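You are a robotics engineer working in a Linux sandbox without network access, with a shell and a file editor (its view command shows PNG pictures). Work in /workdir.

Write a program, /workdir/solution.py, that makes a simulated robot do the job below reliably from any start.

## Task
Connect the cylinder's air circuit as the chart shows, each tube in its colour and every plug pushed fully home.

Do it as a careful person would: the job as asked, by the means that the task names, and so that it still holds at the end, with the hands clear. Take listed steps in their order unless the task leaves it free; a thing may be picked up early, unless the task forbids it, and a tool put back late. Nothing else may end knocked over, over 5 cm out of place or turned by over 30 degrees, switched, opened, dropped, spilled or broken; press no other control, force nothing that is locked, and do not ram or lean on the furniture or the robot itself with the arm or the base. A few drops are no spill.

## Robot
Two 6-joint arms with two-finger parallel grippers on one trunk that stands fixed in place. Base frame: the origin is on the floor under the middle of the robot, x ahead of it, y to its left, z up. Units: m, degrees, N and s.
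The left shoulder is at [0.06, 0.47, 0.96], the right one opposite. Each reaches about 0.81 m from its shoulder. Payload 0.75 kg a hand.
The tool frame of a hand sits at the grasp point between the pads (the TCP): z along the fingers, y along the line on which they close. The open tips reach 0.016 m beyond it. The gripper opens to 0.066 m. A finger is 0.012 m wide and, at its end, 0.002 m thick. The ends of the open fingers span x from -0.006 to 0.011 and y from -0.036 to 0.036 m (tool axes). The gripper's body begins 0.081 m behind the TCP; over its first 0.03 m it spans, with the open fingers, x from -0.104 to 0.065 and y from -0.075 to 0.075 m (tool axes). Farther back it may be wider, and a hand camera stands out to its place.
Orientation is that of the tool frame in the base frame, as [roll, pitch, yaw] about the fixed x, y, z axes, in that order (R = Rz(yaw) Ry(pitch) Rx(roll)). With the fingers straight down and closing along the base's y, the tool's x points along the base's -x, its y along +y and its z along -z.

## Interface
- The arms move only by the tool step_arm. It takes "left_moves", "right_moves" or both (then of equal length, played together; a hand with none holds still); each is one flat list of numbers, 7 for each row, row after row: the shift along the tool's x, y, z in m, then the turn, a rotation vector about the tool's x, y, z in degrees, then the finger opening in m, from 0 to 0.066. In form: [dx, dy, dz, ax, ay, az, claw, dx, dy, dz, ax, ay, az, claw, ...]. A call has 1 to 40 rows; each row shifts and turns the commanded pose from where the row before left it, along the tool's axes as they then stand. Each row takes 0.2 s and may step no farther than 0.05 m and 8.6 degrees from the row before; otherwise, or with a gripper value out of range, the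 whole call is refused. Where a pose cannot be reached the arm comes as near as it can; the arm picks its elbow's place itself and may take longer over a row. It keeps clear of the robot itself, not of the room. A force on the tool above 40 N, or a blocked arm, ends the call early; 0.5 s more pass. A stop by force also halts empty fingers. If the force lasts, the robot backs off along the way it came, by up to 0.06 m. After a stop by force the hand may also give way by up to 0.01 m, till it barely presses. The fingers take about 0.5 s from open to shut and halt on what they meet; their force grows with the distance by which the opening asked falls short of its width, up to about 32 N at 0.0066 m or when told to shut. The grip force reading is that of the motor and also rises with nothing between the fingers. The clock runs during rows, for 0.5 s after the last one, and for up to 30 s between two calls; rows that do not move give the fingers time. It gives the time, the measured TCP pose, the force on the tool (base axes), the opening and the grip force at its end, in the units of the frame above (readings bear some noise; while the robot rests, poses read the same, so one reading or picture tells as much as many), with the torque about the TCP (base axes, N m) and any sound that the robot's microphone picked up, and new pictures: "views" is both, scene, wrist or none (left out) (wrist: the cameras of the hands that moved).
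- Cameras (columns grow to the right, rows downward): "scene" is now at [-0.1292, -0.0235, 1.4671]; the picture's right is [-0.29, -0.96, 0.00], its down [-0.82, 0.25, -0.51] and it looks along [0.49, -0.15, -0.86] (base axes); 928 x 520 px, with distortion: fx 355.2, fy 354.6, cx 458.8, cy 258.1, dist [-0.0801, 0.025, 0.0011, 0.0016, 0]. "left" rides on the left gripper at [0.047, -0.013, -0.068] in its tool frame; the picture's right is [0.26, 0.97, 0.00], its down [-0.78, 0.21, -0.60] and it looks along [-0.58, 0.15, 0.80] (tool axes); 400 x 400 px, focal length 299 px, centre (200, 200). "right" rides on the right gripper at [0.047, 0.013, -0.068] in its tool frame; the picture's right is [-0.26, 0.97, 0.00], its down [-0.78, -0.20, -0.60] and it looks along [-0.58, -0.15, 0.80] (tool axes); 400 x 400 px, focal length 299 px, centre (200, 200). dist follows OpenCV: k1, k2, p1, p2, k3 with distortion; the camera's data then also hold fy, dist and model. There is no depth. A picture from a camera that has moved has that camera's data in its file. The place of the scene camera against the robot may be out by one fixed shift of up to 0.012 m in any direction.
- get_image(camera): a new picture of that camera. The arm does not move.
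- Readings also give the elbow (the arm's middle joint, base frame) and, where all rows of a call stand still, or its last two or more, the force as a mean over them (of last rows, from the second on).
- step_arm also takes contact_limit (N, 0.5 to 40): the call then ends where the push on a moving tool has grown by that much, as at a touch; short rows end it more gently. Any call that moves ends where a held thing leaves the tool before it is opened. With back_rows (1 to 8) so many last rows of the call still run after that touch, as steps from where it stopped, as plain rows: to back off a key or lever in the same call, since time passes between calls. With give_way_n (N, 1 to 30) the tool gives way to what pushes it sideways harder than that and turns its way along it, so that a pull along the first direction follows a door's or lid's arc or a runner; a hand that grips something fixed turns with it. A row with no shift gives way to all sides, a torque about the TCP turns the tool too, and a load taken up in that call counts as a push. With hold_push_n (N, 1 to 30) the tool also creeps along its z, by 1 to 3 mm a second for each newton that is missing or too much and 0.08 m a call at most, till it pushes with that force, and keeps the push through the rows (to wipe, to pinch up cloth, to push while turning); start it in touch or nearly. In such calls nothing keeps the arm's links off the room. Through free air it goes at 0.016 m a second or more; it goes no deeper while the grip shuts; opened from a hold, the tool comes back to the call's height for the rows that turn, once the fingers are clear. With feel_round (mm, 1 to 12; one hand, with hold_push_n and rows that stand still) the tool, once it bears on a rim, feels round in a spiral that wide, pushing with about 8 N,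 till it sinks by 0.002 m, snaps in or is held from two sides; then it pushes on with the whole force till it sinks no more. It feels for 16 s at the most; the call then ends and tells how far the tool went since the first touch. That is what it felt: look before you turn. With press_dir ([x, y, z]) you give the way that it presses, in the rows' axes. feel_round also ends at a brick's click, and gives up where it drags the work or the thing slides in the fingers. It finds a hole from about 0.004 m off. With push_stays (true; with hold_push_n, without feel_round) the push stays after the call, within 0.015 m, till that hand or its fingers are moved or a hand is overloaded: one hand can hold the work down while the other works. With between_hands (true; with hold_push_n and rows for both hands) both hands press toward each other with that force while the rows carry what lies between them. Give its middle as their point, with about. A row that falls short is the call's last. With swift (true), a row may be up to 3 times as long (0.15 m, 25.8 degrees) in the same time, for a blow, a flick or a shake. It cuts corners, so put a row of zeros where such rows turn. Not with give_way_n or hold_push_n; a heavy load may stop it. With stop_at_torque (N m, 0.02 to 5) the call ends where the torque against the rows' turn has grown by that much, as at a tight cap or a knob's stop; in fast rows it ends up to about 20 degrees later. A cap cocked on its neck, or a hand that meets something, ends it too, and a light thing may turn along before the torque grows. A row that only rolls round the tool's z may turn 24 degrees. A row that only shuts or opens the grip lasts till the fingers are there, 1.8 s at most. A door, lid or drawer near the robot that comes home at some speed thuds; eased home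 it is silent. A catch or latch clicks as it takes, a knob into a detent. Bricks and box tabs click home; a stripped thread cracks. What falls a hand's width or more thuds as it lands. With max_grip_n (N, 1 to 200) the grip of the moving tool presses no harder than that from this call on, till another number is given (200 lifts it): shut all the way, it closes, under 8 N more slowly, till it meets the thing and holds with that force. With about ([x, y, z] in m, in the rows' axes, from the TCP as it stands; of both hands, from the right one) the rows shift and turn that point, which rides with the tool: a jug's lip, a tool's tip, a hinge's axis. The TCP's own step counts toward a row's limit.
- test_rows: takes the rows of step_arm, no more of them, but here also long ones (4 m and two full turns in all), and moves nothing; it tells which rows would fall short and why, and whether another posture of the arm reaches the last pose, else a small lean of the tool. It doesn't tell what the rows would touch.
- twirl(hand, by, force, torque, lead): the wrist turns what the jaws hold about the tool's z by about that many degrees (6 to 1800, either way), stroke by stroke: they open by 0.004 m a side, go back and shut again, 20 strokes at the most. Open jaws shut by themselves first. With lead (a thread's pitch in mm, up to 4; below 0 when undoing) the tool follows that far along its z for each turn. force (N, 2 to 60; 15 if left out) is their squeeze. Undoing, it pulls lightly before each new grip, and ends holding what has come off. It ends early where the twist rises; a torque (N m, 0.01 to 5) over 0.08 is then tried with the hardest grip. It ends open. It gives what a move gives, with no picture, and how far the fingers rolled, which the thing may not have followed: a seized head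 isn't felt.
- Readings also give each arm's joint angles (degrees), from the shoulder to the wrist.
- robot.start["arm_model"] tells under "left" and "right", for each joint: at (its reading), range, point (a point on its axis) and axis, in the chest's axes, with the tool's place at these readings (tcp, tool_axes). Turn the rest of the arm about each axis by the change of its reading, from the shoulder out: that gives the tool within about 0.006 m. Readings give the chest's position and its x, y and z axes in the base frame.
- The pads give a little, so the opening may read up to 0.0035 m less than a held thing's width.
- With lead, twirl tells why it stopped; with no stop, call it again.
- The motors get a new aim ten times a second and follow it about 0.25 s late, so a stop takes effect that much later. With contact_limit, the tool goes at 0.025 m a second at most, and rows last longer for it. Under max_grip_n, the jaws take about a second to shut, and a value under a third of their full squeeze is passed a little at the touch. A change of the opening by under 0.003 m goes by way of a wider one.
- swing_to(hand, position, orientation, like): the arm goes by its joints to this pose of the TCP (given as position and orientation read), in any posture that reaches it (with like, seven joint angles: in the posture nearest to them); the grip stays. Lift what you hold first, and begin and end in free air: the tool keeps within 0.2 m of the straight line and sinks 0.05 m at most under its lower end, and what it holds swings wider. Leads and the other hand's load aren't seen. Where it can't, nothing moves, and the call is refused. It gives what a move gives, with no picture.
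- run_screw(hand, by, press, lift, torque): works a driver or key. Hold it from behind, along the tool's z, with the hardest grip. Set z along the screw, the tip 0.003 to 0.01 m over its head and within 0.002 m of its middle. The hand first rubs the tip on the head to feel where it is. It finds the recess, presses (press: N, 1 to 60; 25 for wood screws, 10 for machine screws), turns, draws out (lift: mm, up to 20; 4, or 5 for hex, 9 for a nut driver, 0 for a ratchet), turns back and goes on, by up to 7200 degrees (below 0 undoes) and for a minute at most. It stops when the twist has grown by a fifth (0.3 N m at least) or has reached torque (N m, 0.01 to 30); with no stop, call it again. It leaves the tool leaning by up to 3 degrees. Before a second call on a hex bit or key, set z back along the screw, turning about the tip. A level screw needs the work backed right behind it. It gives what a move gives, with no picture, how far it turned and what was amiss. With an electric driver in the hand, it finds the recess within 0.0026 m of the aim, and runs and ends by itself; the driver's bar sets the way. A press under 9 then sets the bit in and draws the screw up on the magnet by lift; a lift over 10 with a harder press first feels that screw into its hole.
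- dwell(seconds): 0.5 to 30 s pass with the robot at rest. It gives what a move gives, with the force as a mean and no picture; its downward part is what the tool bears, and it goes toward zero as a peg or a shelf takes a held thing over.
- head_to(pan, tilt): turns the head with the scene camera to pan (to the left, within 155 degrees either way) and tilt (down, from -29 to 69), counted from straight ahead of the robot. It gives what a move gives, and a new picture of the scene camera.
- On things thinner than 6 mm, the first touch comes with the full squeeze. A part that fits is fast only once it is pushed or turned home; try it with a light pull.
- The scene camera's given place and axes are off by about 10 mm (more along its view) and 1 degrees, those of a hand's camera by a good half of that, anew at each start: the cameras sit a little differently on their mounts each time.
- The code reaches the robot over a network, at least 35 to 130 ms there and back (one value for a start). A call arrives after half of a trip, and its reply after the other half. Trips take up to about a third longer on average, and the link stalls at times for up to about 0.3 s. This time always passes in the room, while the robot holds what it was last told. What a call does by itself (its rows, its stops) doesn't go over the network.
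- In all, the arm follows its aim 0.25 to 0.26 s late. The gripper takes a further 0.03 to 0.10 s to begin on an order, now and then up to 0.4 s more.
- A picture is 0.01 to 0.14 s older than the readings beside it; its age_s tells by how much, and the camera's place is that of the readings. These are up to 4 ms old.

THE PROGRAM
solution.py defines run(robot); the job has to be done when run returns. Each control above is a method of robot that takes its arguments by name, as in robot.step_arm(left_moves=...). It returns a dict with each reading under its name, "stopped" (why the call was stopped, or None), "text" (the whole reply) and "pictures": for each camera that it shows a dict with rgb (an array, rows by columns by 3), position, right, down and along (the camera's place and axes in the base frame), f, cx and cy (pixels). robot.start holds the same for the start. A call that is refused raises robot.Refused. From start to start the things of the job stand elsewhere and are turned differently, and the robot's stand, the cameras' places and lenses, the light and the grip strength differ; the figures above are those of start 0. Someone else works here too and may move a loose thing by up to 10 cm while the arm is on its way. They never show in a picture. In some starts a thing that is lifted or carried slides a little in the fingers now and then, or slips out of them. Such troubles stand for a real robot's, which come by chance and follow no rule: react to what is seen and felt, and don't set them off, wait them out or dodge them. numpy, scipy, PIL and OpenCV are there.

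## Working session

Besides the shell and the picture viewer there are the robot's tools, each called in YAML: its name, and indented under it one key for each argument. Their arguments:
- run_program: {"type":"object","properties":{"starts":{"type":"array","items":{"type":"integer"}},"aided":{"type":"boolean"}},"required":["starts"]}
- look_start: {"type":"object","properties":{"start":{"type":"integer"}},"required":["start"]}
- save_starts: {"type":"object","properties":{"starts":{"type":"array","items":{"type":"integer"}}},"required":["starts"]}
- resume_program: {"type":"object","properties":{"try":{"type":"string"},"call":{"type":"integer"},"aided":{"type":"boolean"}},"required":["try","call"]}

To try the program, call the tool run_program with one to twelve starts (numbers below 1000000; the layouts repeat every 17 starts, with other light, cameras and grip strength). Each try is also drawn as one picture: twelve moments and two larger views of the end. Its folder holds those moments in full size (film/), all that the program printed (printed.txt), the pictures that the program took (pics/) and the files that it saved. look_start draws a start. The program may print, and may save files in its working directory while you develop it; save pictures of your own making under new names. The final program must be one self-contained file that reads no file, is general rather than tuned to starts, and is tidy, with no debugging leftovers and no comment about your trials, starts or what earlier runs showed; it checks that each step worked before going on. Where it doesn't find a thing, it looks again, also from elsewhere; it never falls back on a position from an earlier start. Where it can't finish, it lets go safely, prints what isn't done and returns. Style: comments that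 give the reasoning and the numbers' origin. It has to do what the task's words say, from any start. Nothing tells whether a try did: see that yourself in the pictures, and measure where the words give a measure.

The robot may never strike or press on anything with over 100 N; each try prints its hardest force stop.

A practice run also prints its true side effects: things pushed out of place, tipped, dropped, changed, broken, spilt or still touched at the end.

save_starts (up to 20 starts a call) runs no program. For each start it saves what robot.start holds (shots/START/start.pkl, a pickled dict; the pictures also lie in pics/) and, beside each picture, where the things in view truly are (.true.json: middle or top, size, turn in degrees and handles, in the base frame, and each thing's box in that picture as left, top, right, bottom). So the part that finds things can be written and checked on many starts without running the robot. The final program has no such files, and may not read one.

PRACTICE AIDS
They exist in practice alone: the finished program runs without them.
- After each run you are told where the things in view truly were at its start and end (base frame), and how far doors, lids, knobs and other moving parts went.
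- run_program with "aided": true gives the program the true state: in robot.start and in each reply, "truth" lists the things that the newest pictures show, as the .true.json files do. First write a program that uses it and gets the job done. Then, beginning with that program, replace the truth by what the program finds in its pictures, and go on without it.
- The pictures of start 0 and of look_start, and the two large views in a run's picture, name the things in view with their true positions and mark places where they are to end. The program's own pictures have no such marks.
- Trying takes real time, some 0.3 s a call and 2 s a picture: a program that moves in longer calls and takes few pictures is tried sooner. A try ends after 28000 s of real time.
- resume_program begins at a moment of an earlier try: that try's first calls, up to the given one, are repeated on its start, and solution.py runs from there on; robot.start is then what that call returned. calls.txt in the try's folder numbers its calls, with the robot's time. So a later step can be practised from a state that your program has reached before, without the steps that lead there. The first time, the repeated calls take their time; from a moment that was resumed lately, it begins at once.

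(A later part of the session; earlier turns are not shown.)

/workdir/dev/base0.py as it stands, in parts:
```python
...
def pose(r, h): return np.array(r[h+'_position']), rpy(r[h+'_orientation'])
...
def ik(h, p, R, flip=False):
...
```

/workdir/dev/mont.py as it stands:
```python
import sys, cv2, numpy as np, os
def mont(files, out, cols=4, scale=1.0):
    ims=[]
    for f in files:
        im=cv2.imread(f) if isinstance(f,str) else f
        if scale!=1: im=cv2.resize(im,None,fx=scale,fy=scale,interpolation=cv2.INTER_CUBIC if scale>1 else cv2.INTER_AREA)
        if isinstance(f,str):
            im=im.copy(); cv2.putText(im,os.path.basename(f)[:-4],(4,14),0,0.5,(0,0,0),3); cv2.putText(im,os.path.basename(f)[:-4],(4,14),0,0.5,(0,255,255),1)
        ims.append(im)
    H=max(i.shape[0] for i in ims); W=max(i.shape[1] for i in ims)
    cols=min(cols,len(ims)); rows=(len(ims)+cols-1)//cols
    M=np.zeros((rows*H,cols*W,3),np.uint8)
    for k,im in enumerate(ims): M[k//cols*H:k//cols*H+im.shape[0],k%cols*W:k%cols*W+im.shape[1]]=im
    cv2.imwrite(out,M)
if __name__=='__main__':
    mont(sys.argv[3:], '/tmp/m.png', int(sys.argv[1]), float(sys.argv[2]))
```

View /tmp/m.png

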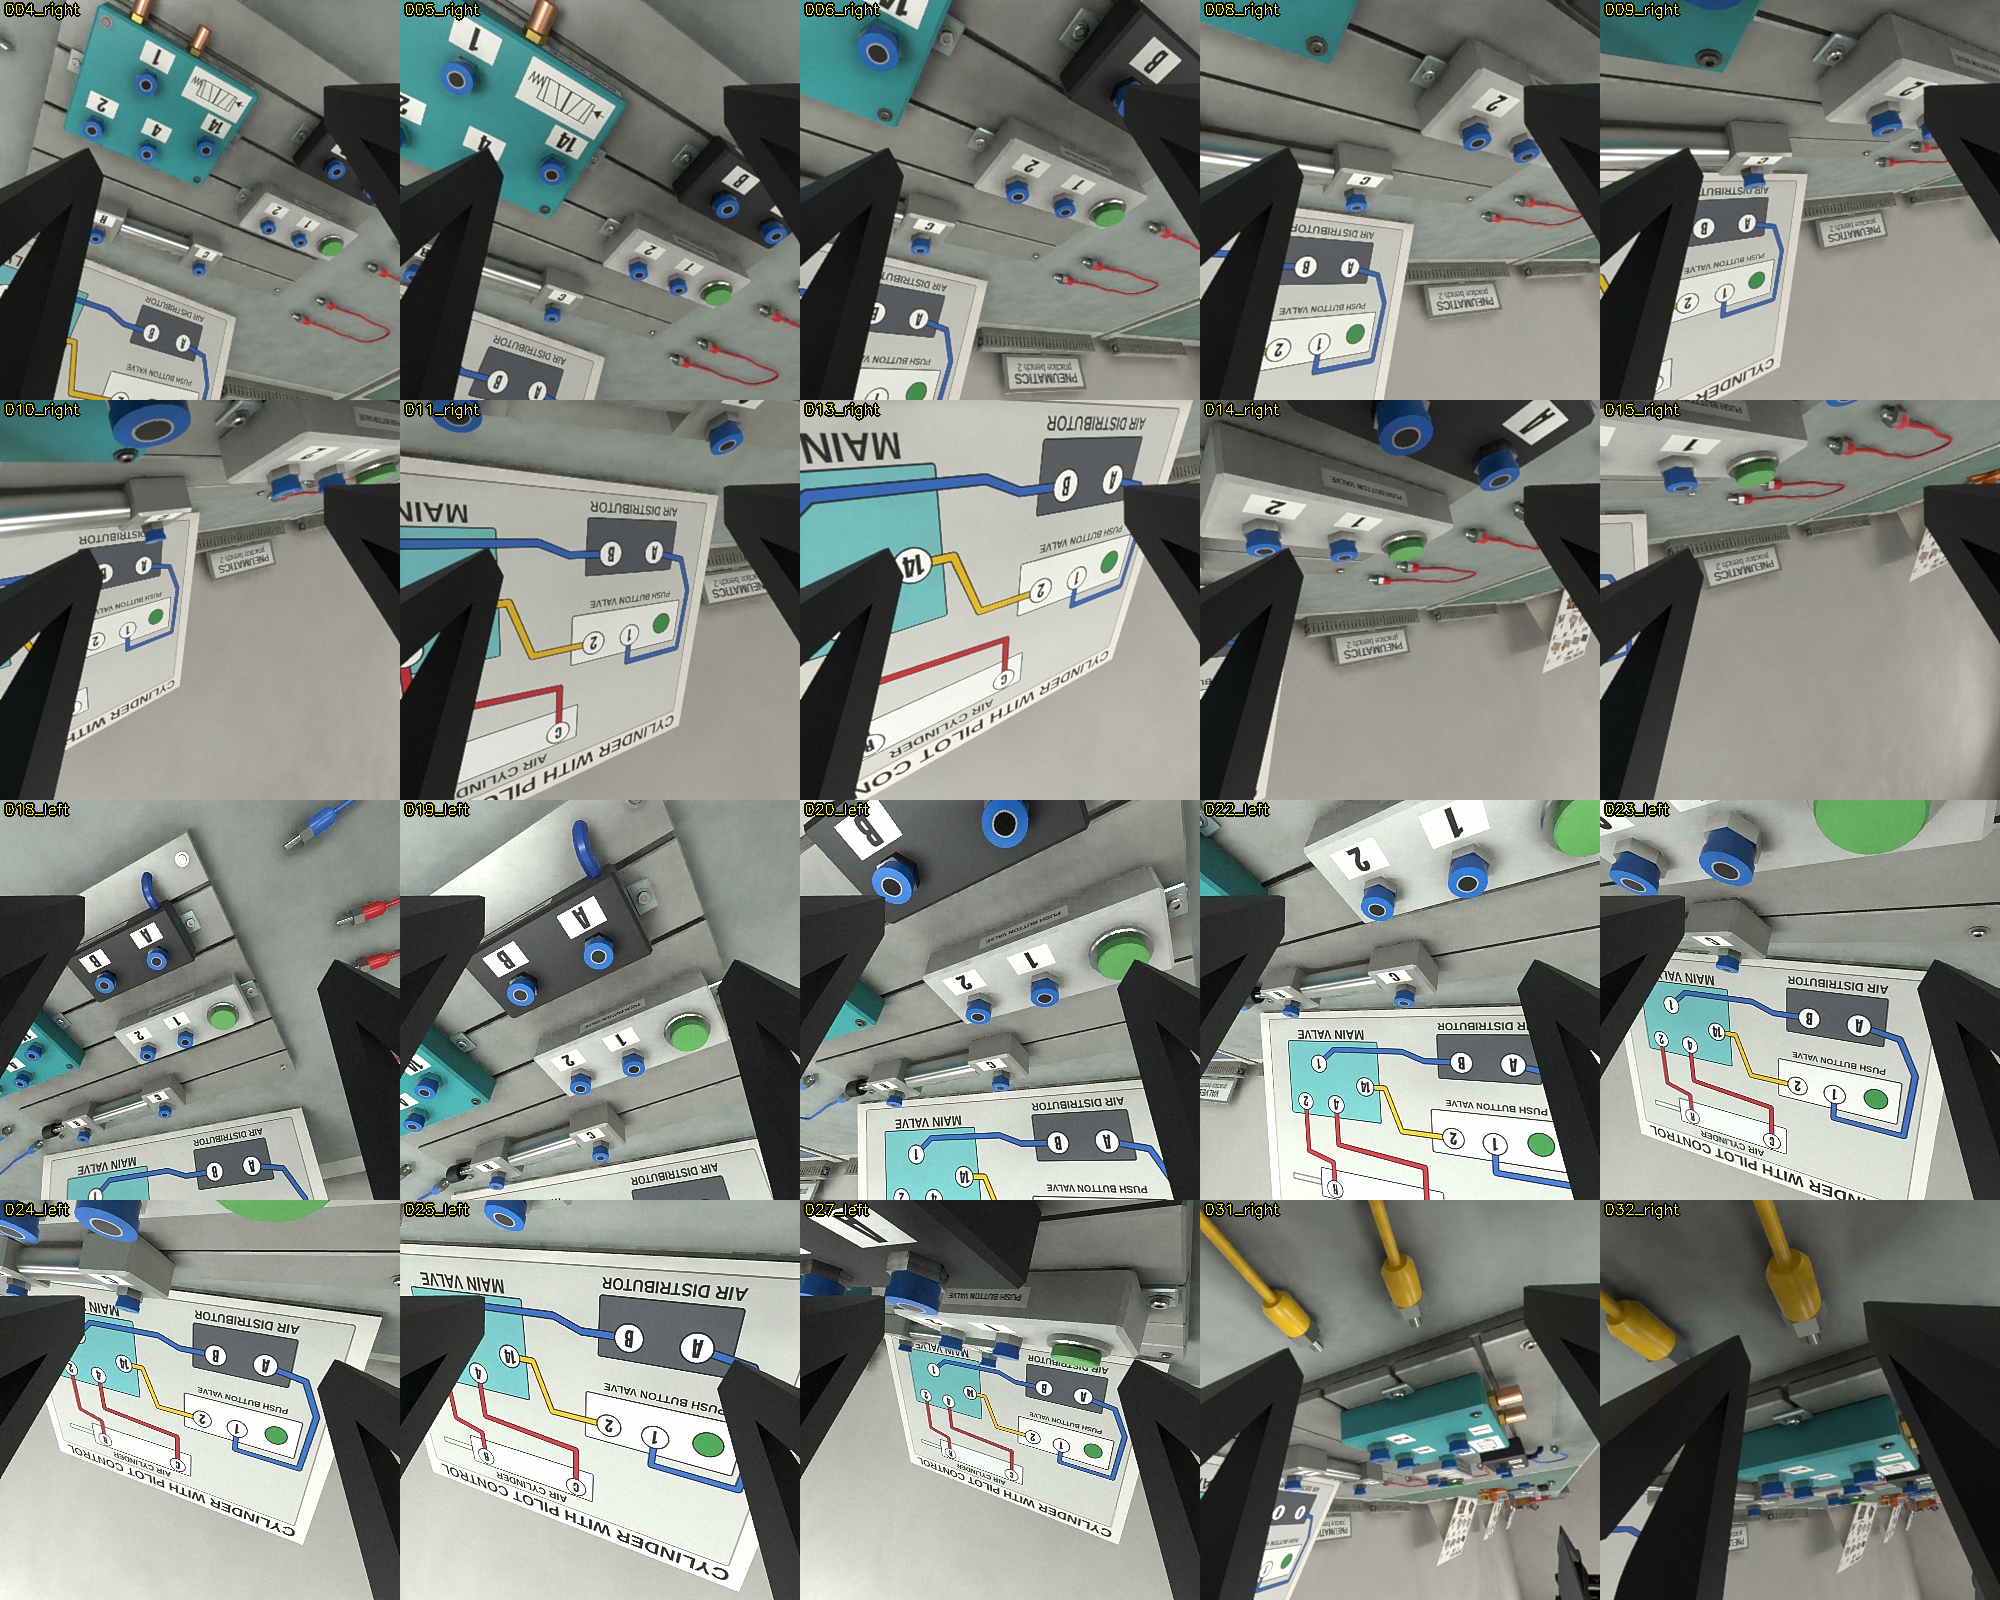

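```bash
cd /workdir; python3 dev/mont.py 4 1.2 $(ls runs/003_start0/pics/0{33,37,39,40,41,42,44}_right.png runs/003_start0/pics/04{3,5}_left.png); cp /tmp/m.png /tmp/m1.png; python3 - <<'EOF'
import sys; sys.path.insert(0,'/workdir/dev')
from mont import *
mont([cv2.imread(f'/workdir/runs/003_start0/pics/0{k}_scene.png')[120:370,330:700] for k in (31,39,40,41,42,44)],'/tmp/m2.png',3,1.8)
EOF
```

```text
(no output)
```

View /tmp/m1.png

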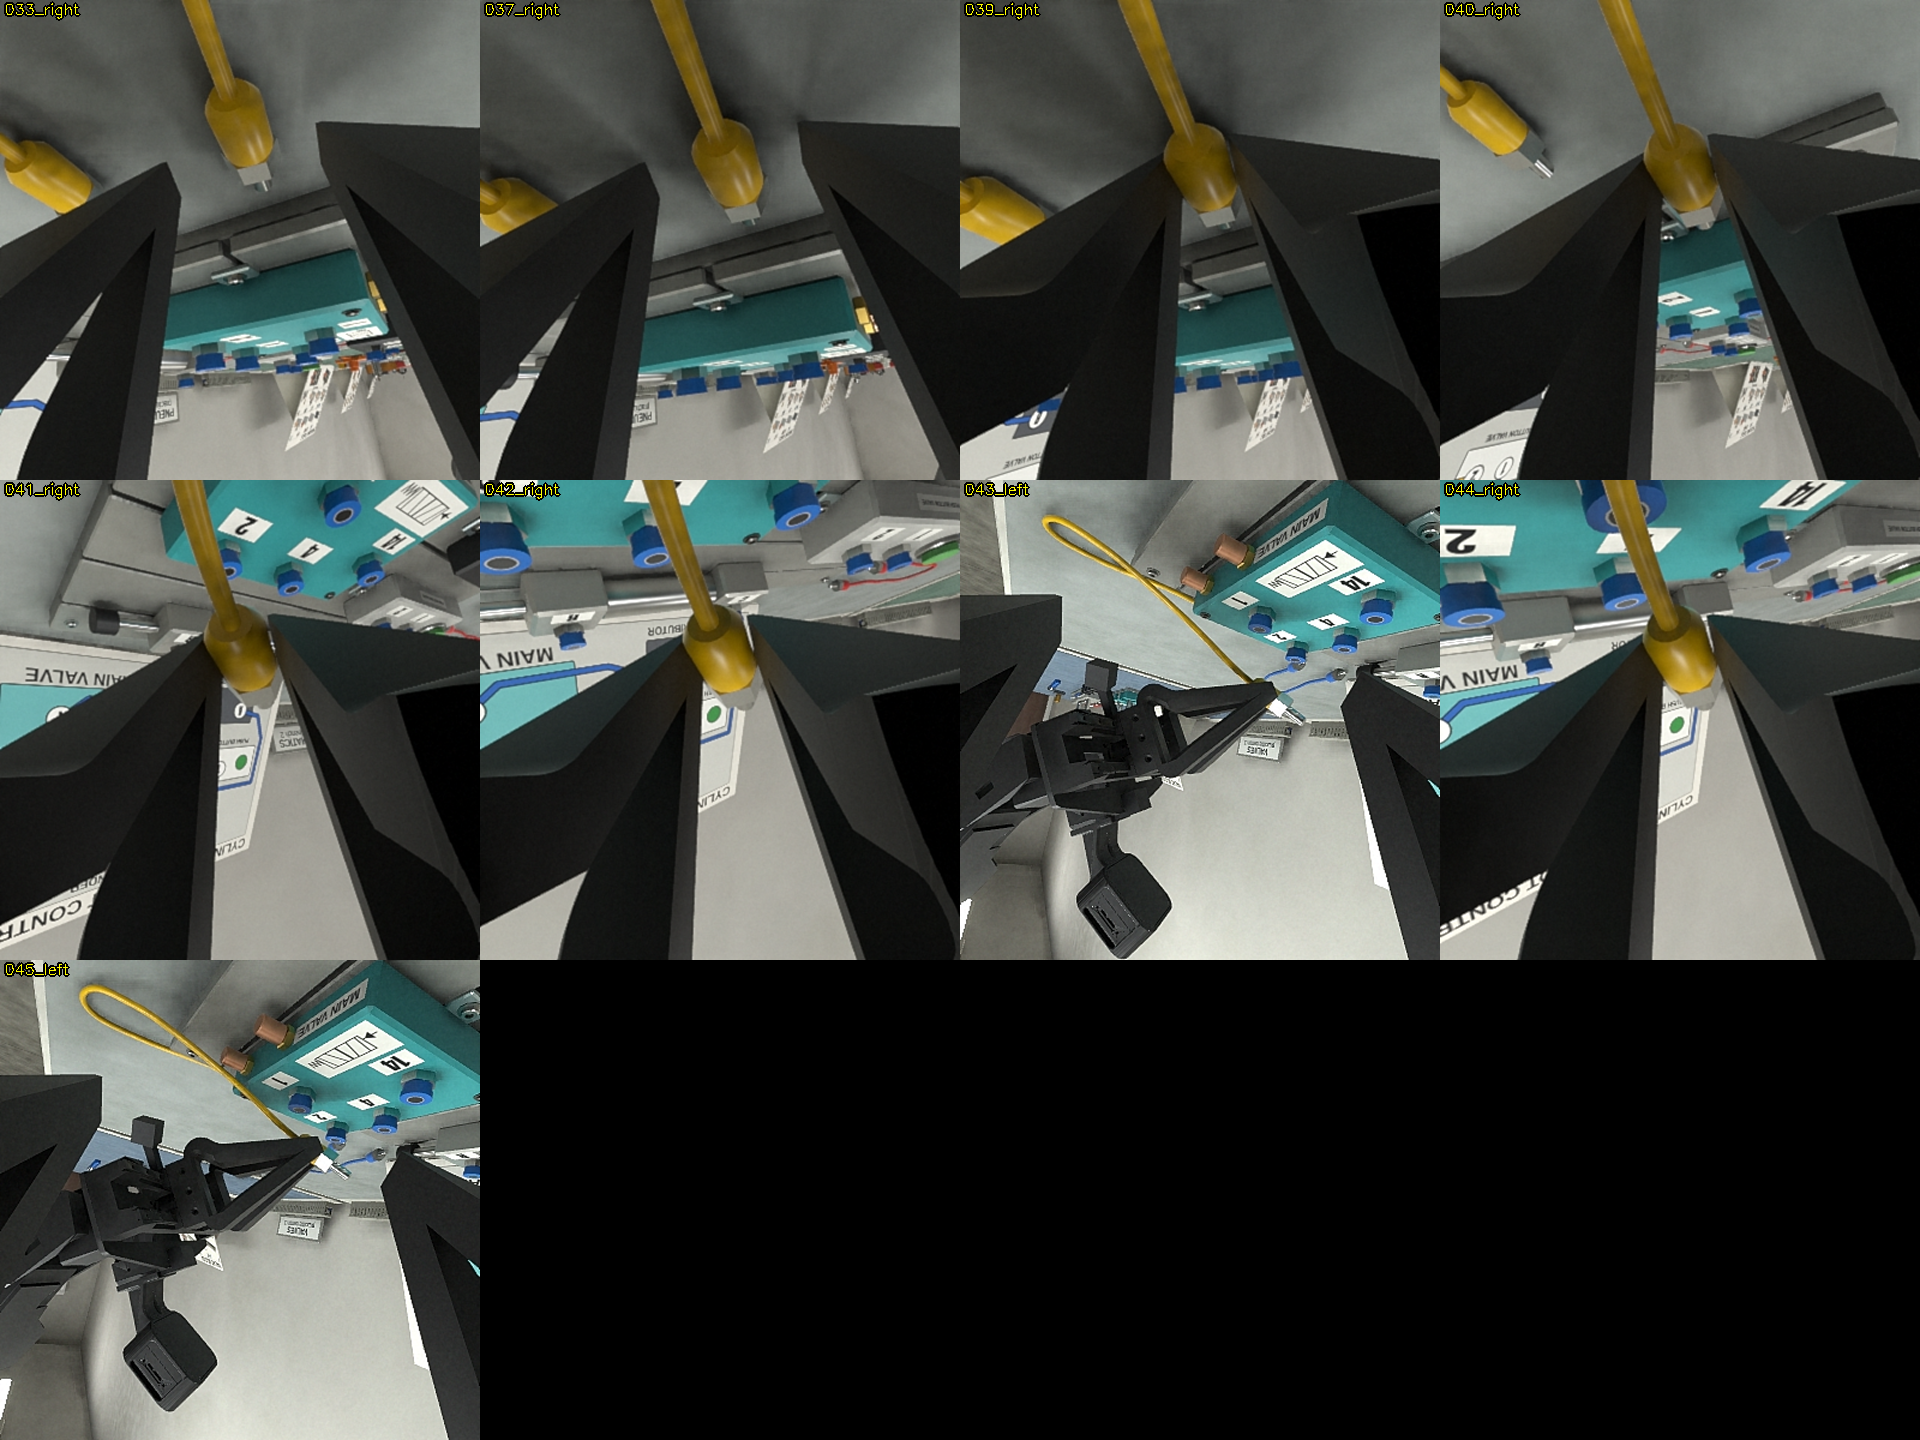

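View /tmp/m2.png

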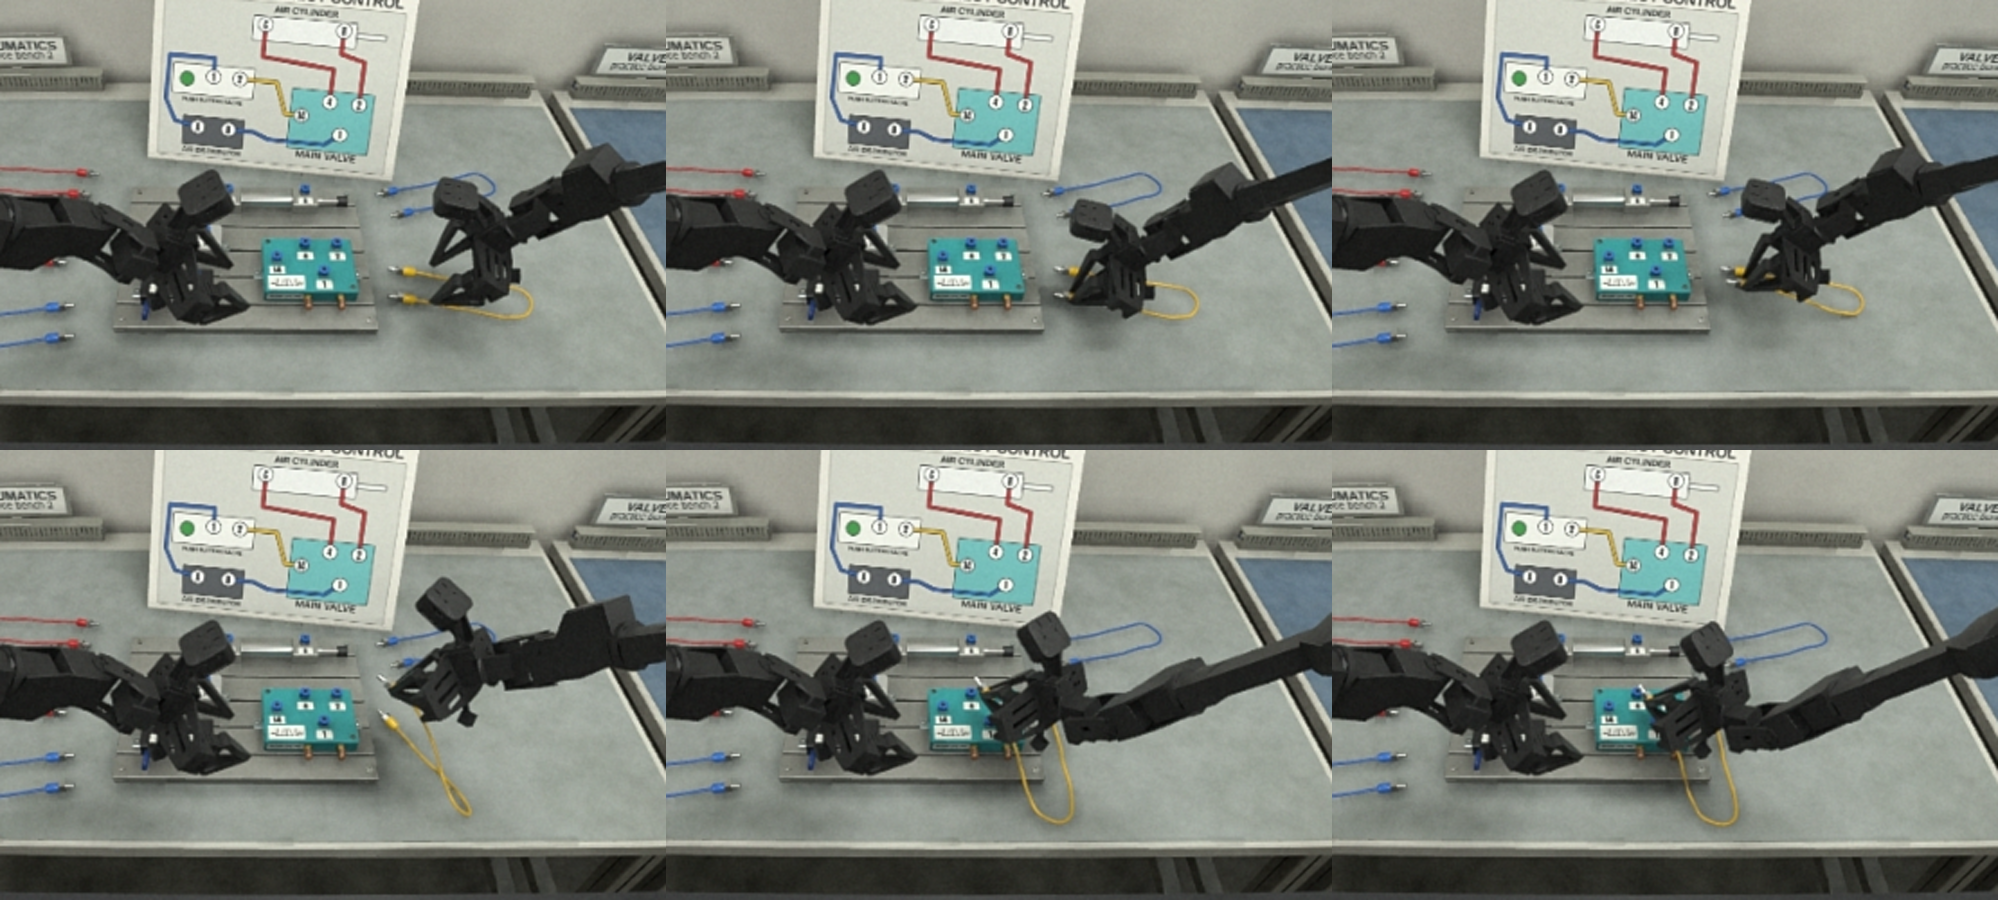

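```bash
cd /workdir; python3 - <<'EOF'
import sys; sys.path.insert(0,'/workdir/dev')
from mont import *
def crop(f,u,v,s=60): 
    im=cv2.imread(f); im=cv2.copyMakeBorder(im,s,s,s,s,0); return cv2.resize(im[v:v+2*s,u:u+2*s],(600,600),interpolation=cv2.INTER_CUBIC)
d='/workdir/runs/003_start0/pics/'; e='/workdir/runs/002_start0/pics/'
mont([crop(d+'006_right.png',78,50,50),crop(d+'023_left.png',128,55,50),crop(d+'010_right.png',150,30,50),crop(d+'027_left.png',110,90,50),crop(e+'016_right.png',45,88,50),crop(e+'006_right.png',115,128,35)],'/tmp/m.png',3)
EOF
python3 - <<'EOF'
import sys; sys.path.insert(0,'/workdir/dev')
from base0 import *
for tag,p,R,r in pickle.load(open('/workdir/runs/003_start0/log.pkl','rb')):
    h=min(('left','right'),key=lambda h:np.linalg.norm(pose(r,h)[0]-p))
    q=np.array(r[h+'_joint angles'])
    c=min((ik(h,p,R,f) for f in (0,1)),key=lambda c:np.abs(c-q).sum())
    print(h,q,(q-c).round(1))
EOF
```

```text
left [-18.5 -19.2   0.  112.   -0.4  87.6 -18.7] [-0.1  0.9  0.  -0.5 -0.4  0.  -0.3]
right [  4.4 -21.7   0.  114.1   0.5  87.8   4.4] [-0.4  0.7  0.  -0.3  0.5 -0.2 -0.4]
right [44.  30.1  0.  67.4  0.2 82.5  0.1] [-0.2 -0.5  0.   0.8  0.2 -0.3  0.1]
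right [47.1 39.8  0.  63.9  0.  76.7 -0.1] [-0.2 -0.3  0.   0.4  0.   0.4 -0.1]
right [47.1 42.8  0.  63.6 -0.1 59.   0.2] [ 0.  -0.1  0.  -0.1 -0.1  0.6  0.2]
right [43.8 40.9  0.  74.4  0.2 36.9 -0.4] [ 0.1  2.1  0.  -1.   0.2  1.1 -0.4]
right [43.7 39.5  0.  89.6  1.1  7.5 -1.2] [ 0.   1.3  0.  -0.8  1.1  1.1 -1.2]
right [ 43.7  39.    0.  102.3   0.2 -19.6  -0.2] [ 0.1  1.5  0.  -0.7  0.2  0.9 -0.2]
right [34.8 42.9  0.  76.2  0.7 15.9 -0.4] [ 0.4 -0.7  0.   1.1  0.7 -0.3 -0.4]
right [31.3 48.5  0.  77.8 -2.1 -6.4  2.3] [ 0.2 -0.5  0.  -0.5 -2.1  0.9  2.3]
right [52.2 43.3  0.  79.8  0.5 14.2 -1. ] [-0.4  1.9  0.   0.3  0.5  0.1 -1. ]
right [ 53.5  43.4   0.   88.3  -1.5 -11.9   1.2] [-0.3 -0.6  0.  -0.7 -1.5  1.   1.2]
right [ 25.4  -7.1   0.  126.3   5.3  31.2  -8.5] [ 0.1  1.1  0.  -0.3  0.9 -0.6 -0.7]
left [43.4 23.8  0.  79.4 -1.1 77.8  0.9] [ 0.1  0.6  0.   0.6 -1.1 -0.2  0.9]
left [45.7 37.3  0.  70.1 -1.1 73.8  0.6] [-0.1  0.4  0.   0.8 -1.1  0.1  0.6]
left [44.3 37.7  0.  74.7 -1.3 53.8  0.3] [ 0.   0.8  0.  -0.  -1.3  0.5  0.3]
left [43.  38.2  0.  77.4 -1.2 35.5  0.3] [ 0.   0.6  0.  -0.4 -1.2  0.8  0.3]
left [38.7 38.2  0.  91.2 -4.2  6.6  3.1] [-0.3  0.5  0.  -0.4 -4.2  0.8  3.1]
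left [ 38.7  39.1   0.   99.8   2.1 -18.   -3. ] [-0.3  0.3  0.  -0.4  2.1  1.  -3. ]
left [37.6 47.2  0.  73.4 -1.2  5.2  0.4] [-0.3  0.5  0.   0.6 -1.2 -0.3  0.4]
left [ 42.8  32.1   0.  119.8   0.2 -29.2  -1.3] [-0.7  2.2  0.  -0.5  0.2  1.  -1.3]
left [  36.    -0.2    0.   127.5 -151.1  -11.7  144.7] [ 0.7  2.1  0.   0.4 -4.   1.   3.8]
left [  52.7   28.9    0.   101.  -103.4  -16.2   88.4] [-0.   0.5  0.   0.8 -1.6  1.1  0.8]
right [  13.5   24.     0.   117.9   51.2   36.4 -108.3] [ 0.5 -0.8  0.   0.8  0.8 -0.3 -0.3]
right [  16.6   29.3    0.   114.8   54.5   34.2 -109.1] [ 0.  -0.5  0.   0.3  0.4  0.7 -0.1]
right [  16.6   30.6    0.   114.5   55.7   33.6 -110.5] [ 0.  -0.5  0.   0.1  0.1  0.8  0.3]
right [  16.7   31.4    0.   114.4   56.5   33.2 -111.5] [ 0.1 -0.3  0.   0.1  0.2  0.7  0.2]
right [  16.7   31.7    0.   114.3   57.1   33.  -112.3] [ 0.1 -0.7  0.   0.   0.   0.8  0.3]
right [  16.7   32.4    0.   114.3   58.    32.7 -113.4] [ 0.1 -0.6  0.   0.1  0.2  0.8  0. ]
right [  16.6   32.5    0.   114.3   58.5   32.6 -114.1] [ 0.  -1.2  0.   0.2 -0.1  1.   0.2]
right [  16.7   32.6    0.   114.2   58.9   32.7 -114.1] [ 0.1 -1.1  0.   0.1  0.3  1.1  0.2]
right [  16.8   27.4    0.   114.1   50.3   36.1 -103.9] [ 0.2  1.5  0.  -0.4  0.7  0.1 -0.3]
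right [  26.    12.6    0.   125.2   88.2   17.4 -105.8] [-0.1  1.   0.  -0.6 -1.1  0.8  0.8]
right [  39.6   27.7    0.   119.7  174.9   26.9 -174.9] [  -1.2   -1.     0.     0.3  174.9   55.  -174.9]
right [  39.7   30.4    0.   119.3  175.5   29.4 -175.4] [  -1.1   -0.8    0.     0.2  175.5   59.7 -175.4]
```

View /tmp/m.png

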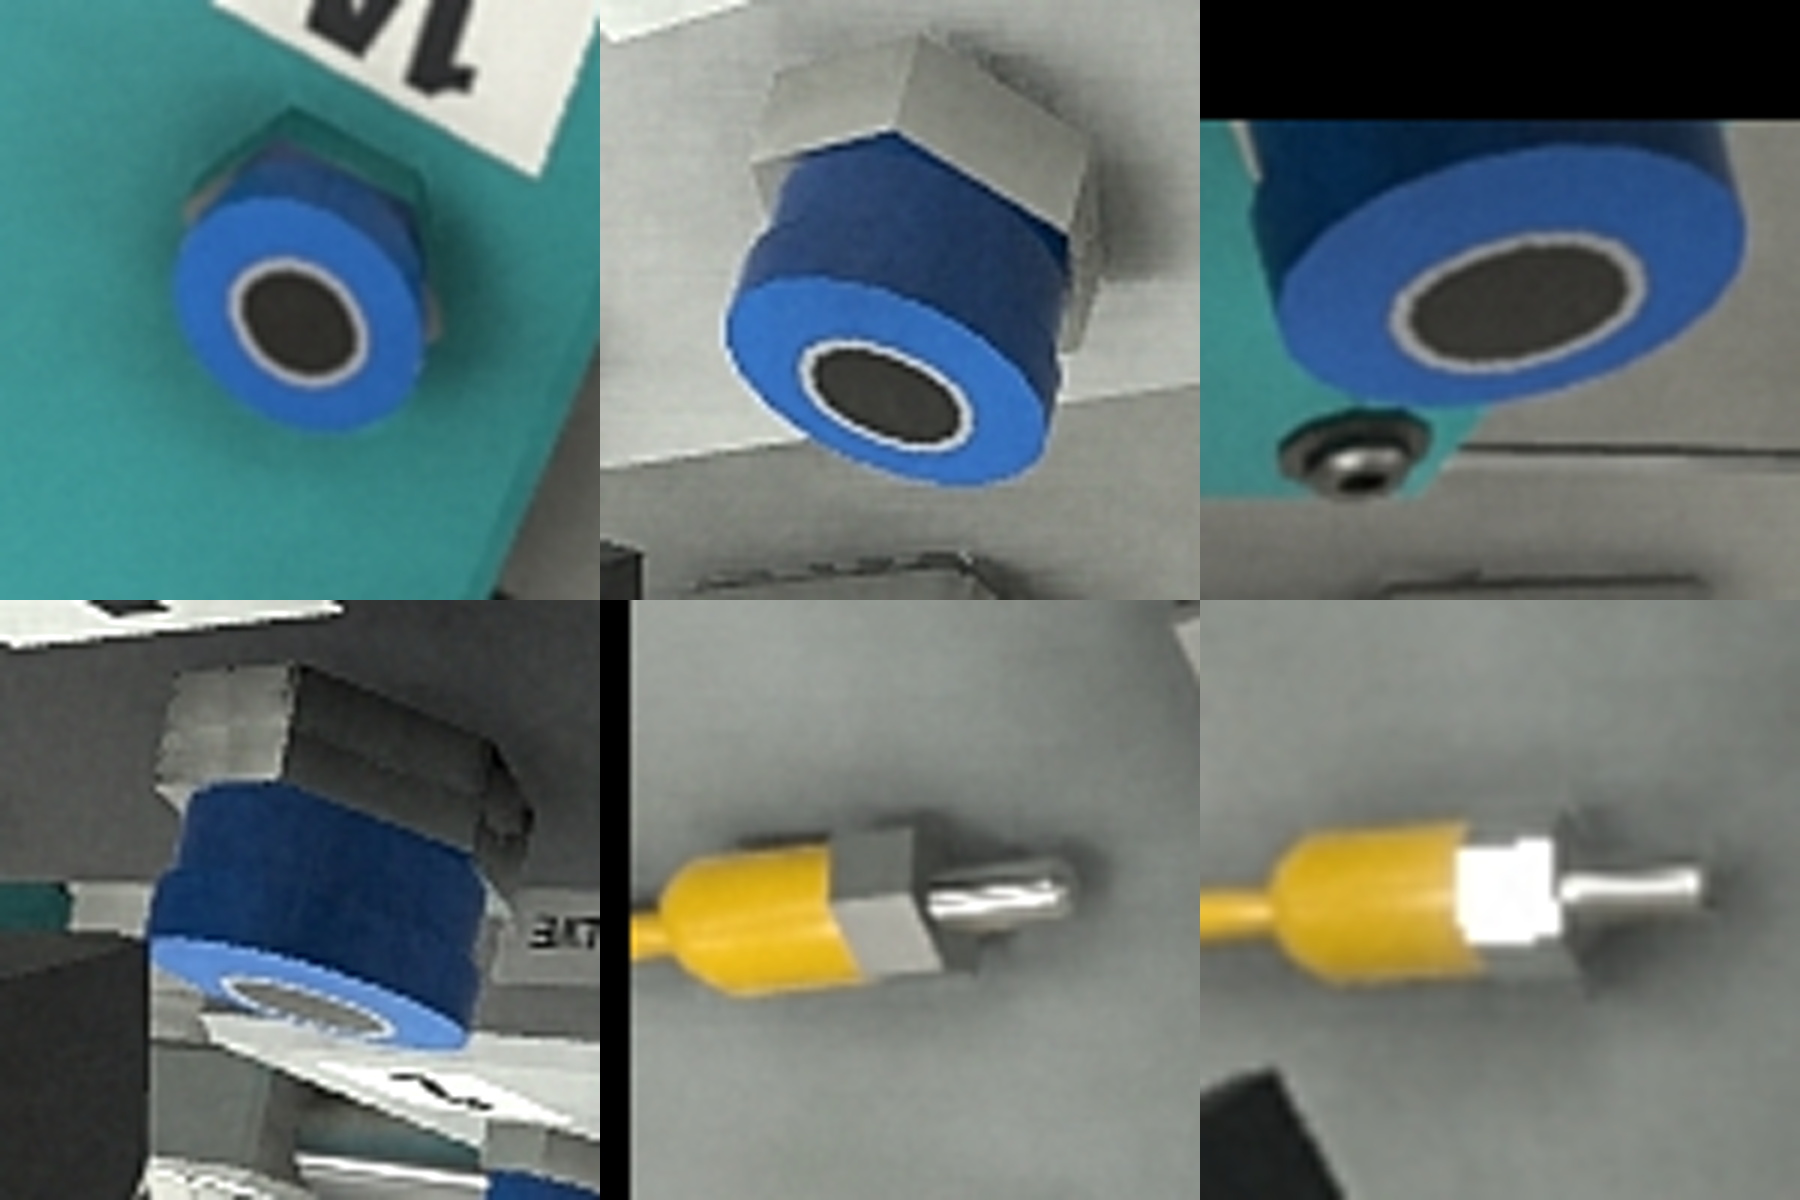

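```bash
cd /workdir; cat > dev/ba0.py <<'EOF'
import sys; sys.path.insert(0,'/workdir/dev')
from base0 import *
import json,glob
from scipy.optimize import least_squares
def load(f):
    j=json.load(open(f[:-4]+'.json')); im=cv2.imread(f)
    R=np.array([j['right'],j['down'],j['along']]).T; U,_,V=np.linalg.svd(R); R=U@V
    return dict(im=im,p=np.array(j['position']),R=R,f=j['f'],name=f)
def proj(c,P):
    X=(np.atleast_2d(P)-c['p'])@c['R']; return X[:,:2]/X[:,2:]*c['f']+199.5
def holes(im):
    """dark discs inside blue"""
    f=im.astype(np.float32); b,g,r=f[...,0],f[...,1],f[...,2]
    blue=((b-r)>0.38*b)&((b-g)>0.2*b)&(b>60)
    n,lab,st,ce=cv2.connectedComponentsWithStats((~blue).astype(np.uint8),connectivity=4)
    out=[]
    for k in range(1,n):
        if 6<st[k,4]<3000 and st[k,0]>0 and st[k,1]>0 and st[k,0]+st[k,2]<400 and st[k,1]+st[k,3]<400:
            m=lab==k
            if f[m].max(1).min()<110: out.append((ce[k],st[k,4]))
    return out
if __name__=='__main__':
    fs=[f for f in sorted(glob.glob('/workdir/runs/00[23]_start0/pics/*png')) if 'scene' not in f]
    cams=[load(f) for f in fs]
    g=lambda s:[c for c in cams if s in c['name']][0]
    def hit(c,uv,z):
        d=c['R']@np.array([(uv[0]-199.5)/299,(uv[1]-199.5)/299,1]); return c['p']+d*(z-c['p'][2])/d[2]
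    a=g('003_start0/pics/004_right'); b=g('003_start0/pics/018_left')
    for k,uv in dict(M1=(146,85),M2=(92,130),M4=(147,152),M14=(206,149),R=(96,237),C=(199,269),P2=(267,227),P1=(299,240),B=(338,171)).items(): print(k,hit(a,uv,0.795).round(3))
    for k,uv in dict(A=(156,160),B=(105,185),P1=(186,241),P2=(148,255),C=(165,312),R=(84,337),M14=(33,252),M4=(12,275)).items(): print(k,hit(b,uv,0.795).round(3))
    for c in cams:
        print(c['name'][14:],[(tuple(h[0].round(1).tolist()),int(h[1])) for h in holes(c['im'])])
EOF
python3 dev/ba0.py
```

```text
M1 [ 0.45  -0.15   0.795]
M2 [ 0.503 -0.174  0.795]
M4 [ 0.5   -0.128  0.795]
M14 [ 0.474 -0.086  0.795]
R [ 0.615 -0.135  0.795]
C [ 0.608 -0.018  0.795]
P2 [0.519 0.011 0.795]
P1 [0.518 0.051 0.795]
B [0.436 0.026 0.795]
A [0.446 0.093 0.795]
B [0.445 0.041 0.795]
P1 [0.536 0.069 0.795]
P2 [0.534 0.026 0.795]
C [ 0.628 -0.012  0.795]
R [ 0.623 -0.135  0.795]
M14 [ 0.474 -0.073  0.795]
M4 [ 0.489 -0.118  0.795]
002_start0/pics/000_left.png [((305.0, 219.8), 68)]
002_start0/pics/000_right.png [((232.8, 165.5), 31), ((290.7, 171.5), 21), ((258.5, 197.0), 8), ((222.3, 205.2), 9)]
002_start0/pics/005_right.png [((261.6, 123.8), 71), ((295.4, 172.8), 54), ((247.6, 184.0), 51), ((306.3, 281.9), 40)]
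002_start0/pics/006_right.png [((279.4, 101.1), 178), ((331.5, 177.6), 153), ((257.3, 194.4), 139), ((344.6, 340.5), 102)]
002_start0/pics/007_right.png [((267.9, 175.9), 136), ((198.1, 192.4), 128), ((286.3, 330.9), 91)]
002_start0/pics/009_right.png [((245.5, 114.1), 217), ((303.0, 195.4), 172), ((224.4, 212.2), 153), ((322.2, 372.4), 128)]
002_start0/pics/010_right.png []
002_start0/pics/011_right.png []
002_start0/pics/014_right.png [((286.4, 240.8), 52), ((371.0, 240.4), 43)]
002_start0/pics/015_right.png [((353.7, 216.1), 62), ((208.7, 275.0), 36), ((123.5, 275.8), 40)]
002_start0/pics/016_right.png [((246.3, 92.4), 239), ((297.7, 164.7), 131), ((220.5, 183.1), 117), ((292.1, 269.7), 34)]
002_start0/pics/018_right.png [((175.9, 26.0), 121), ((116.4, 45.2), 115), ((202.7, 152.4), 38)]
002_start0/pics/020_right.png [((282.4, 361.2), 1526)]
002_start0/pics/023_right.png []
003_start0/pics/000_left.png [((305.0, 219.8), 68)]
003_start0/pics/000_right.png [((232.8, 165.5), 31), ((290.7, 171.5), 21), ((258.5, 197.0), 8), ((222.3, 205.2), 9)]
003_start0/pics/004_right.png [((145.5, 84.8), 115), ((91.3, 130.4), 83), ((205.6, 150.3), 70), ((146.3, 154.4), 69), ((336.4, 171.7), 52), ((268.8, 230.1), 28), ((94.9, 238.9), 28), ((299.6, 243.4), 21), ((198.5, 272.5), 15)]
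003_start0/pics/005_right.png [((55.7, 79.3), 256), ((151.2, 174.8), 130), ((327.5, 209.5), 94), ((375.9, 236.3), 66), ((238.7, 274.9), 50), ((278.8, 290.6), 40), ((152.0, 318.9), 20)]
003_start0/pics/006_right.png [((77.2, 53.3), 378), ((217.7, 196.6), 80), ((265.1, 212.5), 55), ((119.7, 250.5), 40)]
003_start0/pics/008_right.png [((277.3, 143.0), 105), ((156.2, 208.0), 38)]
003_start0/pics/009_right.png []
003_start0/pics/010_right.png [((152.6, 29.9), 768)]
003_start0/pics/011_right.png [((56.8, 15.8), 462), ((327.0, 45.3), 129)]
003_start0/pics/013_right.png []
003_start0/pics/014_right.png [((182.5, 4.3), 10), ((205.9, 37.5), 509), ((290.2, 65.5), 60), ((299.7, 80.6), 188)]
003_start0/pics/015_right.png []
003_start0/pics/018_left.png [((155.9, 161.2), 85), ((103.7, 185.3), 70), ((184.8, 242.1), 43), ((31.2, 255.7), 37), ((146.7, 256.2), 32), ((19.7, 284.0), 27), ((164.9, 314.6), 14)]
003_start0/pics/019_left.png [((198.0, 156.2), 191), ((119.9, 194.9), 150), ((233.4, 269.3), 83), ((180.0, 288.6), 69), ((23.8, 292.5), 63), ((12.0, 326.6), 47), ((200.2, 357.8), 32)]
003_start0/pics/020_left.png [((204.2, 23.3), 564), ((91.2, 86.6), 328), ((244.3, 198.1), 128), ((177.5, 216.7), 98)]
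003_start0/pics/022_left.png [((267.1, 83.5), 295), ((176.5, 109.8), 183), ((203.0, 203.0), 45)]
003_start0/pics/023_left.png [((125.2, 70.5), 376), ((32.7, 84.6), 208)]
003_start0/pics/024_left.png [((105.7, 27.0), 387)]
003_start0/pics/025_left.png [((103.7, 19.4), 200)]
003_start0/pics/027_left.png []
003_start0/pics/031_right.png []
003_start0/pics/032_right.png []
003_start0/pics/033_right.png []
003_start0/pics/034_right.png []
003_start0/pics/035_right.png []
003_start0/pics/036_right.png []
003_start0/pics/037_right.png []
003_start0/pics/039_right.png []
003_start0/pics/040_right.png []
003_start0/pics/041_right.png [((285.7, 29.3), 141), ((309.2, 82.6), 46), ((242.7, 91.0), 54)]
003_start0/pics/042_right.png [((264.9, 32.4), 150), ((17.7, 69.1), 272)]
003_start0/pics/043_left.png [((345.6, 115.9), 70)]
003_start0/pics/044_right.png []
003_start0/pics/045_left.png [((345.8, 116.2), 68)]
```

```bash
cd /workdir; cat > dev/ba1.py <<'EOF'
import sys; sys.path.insert(0,'/workdir/dev')
from ba0 import *
obs={
'002_start0/pics/005_right':dict(M1=(261.6,123.8),M4=(295.4,172.8),M2=(247.6,184),R=(306.3,281.9)),
'002_start0/pics/006_right':dict(M1=(279.4,101.1),M4=(331.5,177.6),M2=(257.3,194.4),R=(344.6,340.5)),
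'002_start0/pics/009_right':dict(M1=(245.5,114.1),M4=(303,195.4),M2=(224.4,212.2),R=(322.2,372.4)),
'002_start0/pics/016_right':dict(M1=(246.3,92.4),M4=(297.7,164.7),M2=(220.5,183.1),R=(292.1,269.7)),
'003_start0/pics/004_right':dict(M1=(145.5,84.8),M2=(91.3,130.4),M14=(205.6,150.3),M4=(146.3,154.4),B=(336.4,171.7),P2=(268.8,230.1),R=(94.9,238.9),P1=(299.6,243.4),C=(198.5,272.5)),
'003_start0/pics/005_right':dict(M1=(55.7,79.3),M14=(151.2,174.8),B=(327.5,209.5),A=(375.9,236.3),P2=(238.7,274.9),P1=(278.8,290.6),C=(152,318.9)),
'003_start0/pics/006_right':dict(M14=(77.2,53.3),P2=(217.7,196.6),P1=(265.1,212.5),C=(119.7,250.5)),
'003_start0/pics/018_left':dict(A=(155.9,161.2),B=(103.7,185.3),P1=(184.8,242.1),M14=(31.2,255.7),P2=(146.7,256.2),M4=(19.7,284),C=(164.9,314.6)),
'003_start0/pics/019_left':dict(A=(198,156.2),B=(119.9,194.9),P1=(233.4,269.3),P2=(180,288.6),M14=(23.8,292.5),M4=(12,326.6),C=(200.2,357.8)),
'003_start0/pics/020_left':dict(A=(204.2,23.3),B=(91.2,86.6),P1=(244.3,198.1),P2=(177.5,216.7)),
}
P0=dict(M1=[.45,-.15],M2=[.503,-.174],M4=[.5,-.128],M14=[.474,-.08],R=[.62,-.135],C=[.62,-.015],P2=[.525,.02],P1=[.525,.06],B=[.44,.035],A=[.44,.087])
names=list(P0)
cams=[load('/workdir/runs/'+k+'.png') for k in obs]
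# sleeves: centroid of the coloured sleeve, 10 mm behind the plug's middle
plugs=[((.369,.221),-81),((.421,.229),-81),((.611,-.284),108),((.66,-.268),108),((.44,-.253),80),((.491,-.263),80),((.65,.238),-96),((.701,.232),-96),((.503,.252),-94),((.555,.249),-94)]
def sleeves(im):
    f=im.astype(np.float32); mx=f.max(2); mn=f.min(2)
    return ((mx-mn)>0.45*mx)&(mx>60)
def unpack(x):
    P={n:x[3*i:3*i+3] for i,n in enumerate(names)}
    cs=[]
    for i,c in enumerate(cams):
        v=x[30+6*i:36+6*i]; cs.append(dict(c,p=c['p']+v[:3],R=Rot.from_rotvec(v[3:]).as_matrix()@c['R']))
    return P,cs
extra={'002_start0/pics/005_right':[],}
def res(x):
    P,cs=unpack(x); r=[]
    for c,o in zip(cs,obs.values()):
        for n,uv in o.items(): r+=list((proj(c,P[n])[0]-uv)/0.3)
    v=x[30:].reshape(-1,6); r+=list(v[:,:3].ravel()/0.008)+list(v[:,3:].ravel()/0.05)
    # the board is square to the table
    for a,b in (('A','B'),('P1','P2'),('M2','M4'),('M1','M4'),('M14','M4'),('C','R')): r.append((P[a][2]-P[b][2])/0.0001)
    return np.array(r)
x0=np.r_[np.array([P0[n]+[.795] for n in names]).ravel(),np.zeros(6*len(cams))]
s=least_squares(res,x0)
P,cs=unpack(s.x)
print(np.sqrt(np.mean(s.fun**2)))
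for n in names: print(n,(P[n]*1000).round(1),((P[n]-P['M14'])*1000).round(1))
v=s.x[30:].reshape(-1,6)
for k,a in zip(obs,v): print(k,(a[:3]*1000).round(1),np.degrees(a[3:]).round(1))
out=[]
for c in cs:
    im=cv2.resize(c['im'],None,fx=2,fy=2,interpolation=cv2.INTER_CUBIC)
    for (x,y),a in plugs:
        d=np.array([np.cos(np.radians(a)),np.sin(np.radians(a)),0]); 
        for t in (-0.0195,0,0.0195):
            u=proj(c,np.array([x,y,.7465])+t*d)[0]; cv2.circle(im,tuple((u*2+0.5).astype(int)),2,(255,0,255),-1)
    out.append(im)
from mont import mont
mont([out[i] for i in (0,1,4,5,6,7)],'/tmp/m.png',3,0.8)
EOF
python3 dev/ba1.py
```

```text
0.3432656768653486
M1 [ 449.8 -139.7  796.6] [-26.6 -65.5  -0. ]
M2 [ 503.3 -164.2  796.6] [ 26.9 -90.    0. ]
M4 [ 503.1 -117.1  796.6] [ 26.7 -42.9   0. ]
M14 [476.4 -74.2 796.6] [0. 0. 0.]
R [ 619.2 -126.3  798. ] [142.8 -52.1   1.4]
C [619.3  -3.7 798. ] [142.9  70.6   1.4]
P2 [527.2  29.7 797.3] [ 50.8 103.9   0.7]
P1 [527.3  72.5 797.3] [ 50.9 146.7   0.7]
B [440.5  41.8 796.6] [-3.59e+01  1.16e+02 -1.00e-01]
A [440.5  92.7 796.6] [-3.59e+01  1.67e+02 -1.00e-01]
002_start0/pics/005_right [-0.  -0.6  9.4] [ 1.5 -1.6 -0.1]
002_start0/pics/006_right [-1.1 -1.5  0.9] [ 0.5 -0.5 -0.4]
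002_start0/pics/009_right [ -1.   -1.4 -10.8] [-1.   2.2 -0.4]
002_start0/pics/016_right [ 0.1 -3.2  2.9] [ 1.7 -0.4 -0.6]
003_start0/pics/004_right [-0.7  2.9  3.3] [ 2.  -0.  -0.4]
003_start0/pics/005_right [-0.8  4.8  1.7] [ 2.  -0.1 -0.6]
003_start0/pics/006_right [0.8 5.3 3.1] [ 2.2 -0.3 -0.5]
003_start0/pics/018_left [-0.9 -0.7 -4.2] [-0.9  1.2  1.5]
003_start0/pics/019_left [ 0.1 -2.  -4.6] [-0.7  1.3  1.8]
003_start0/pics/020_left [ 3.6 -3.7 -1.7] [-0.5  1.4  1.9]
```

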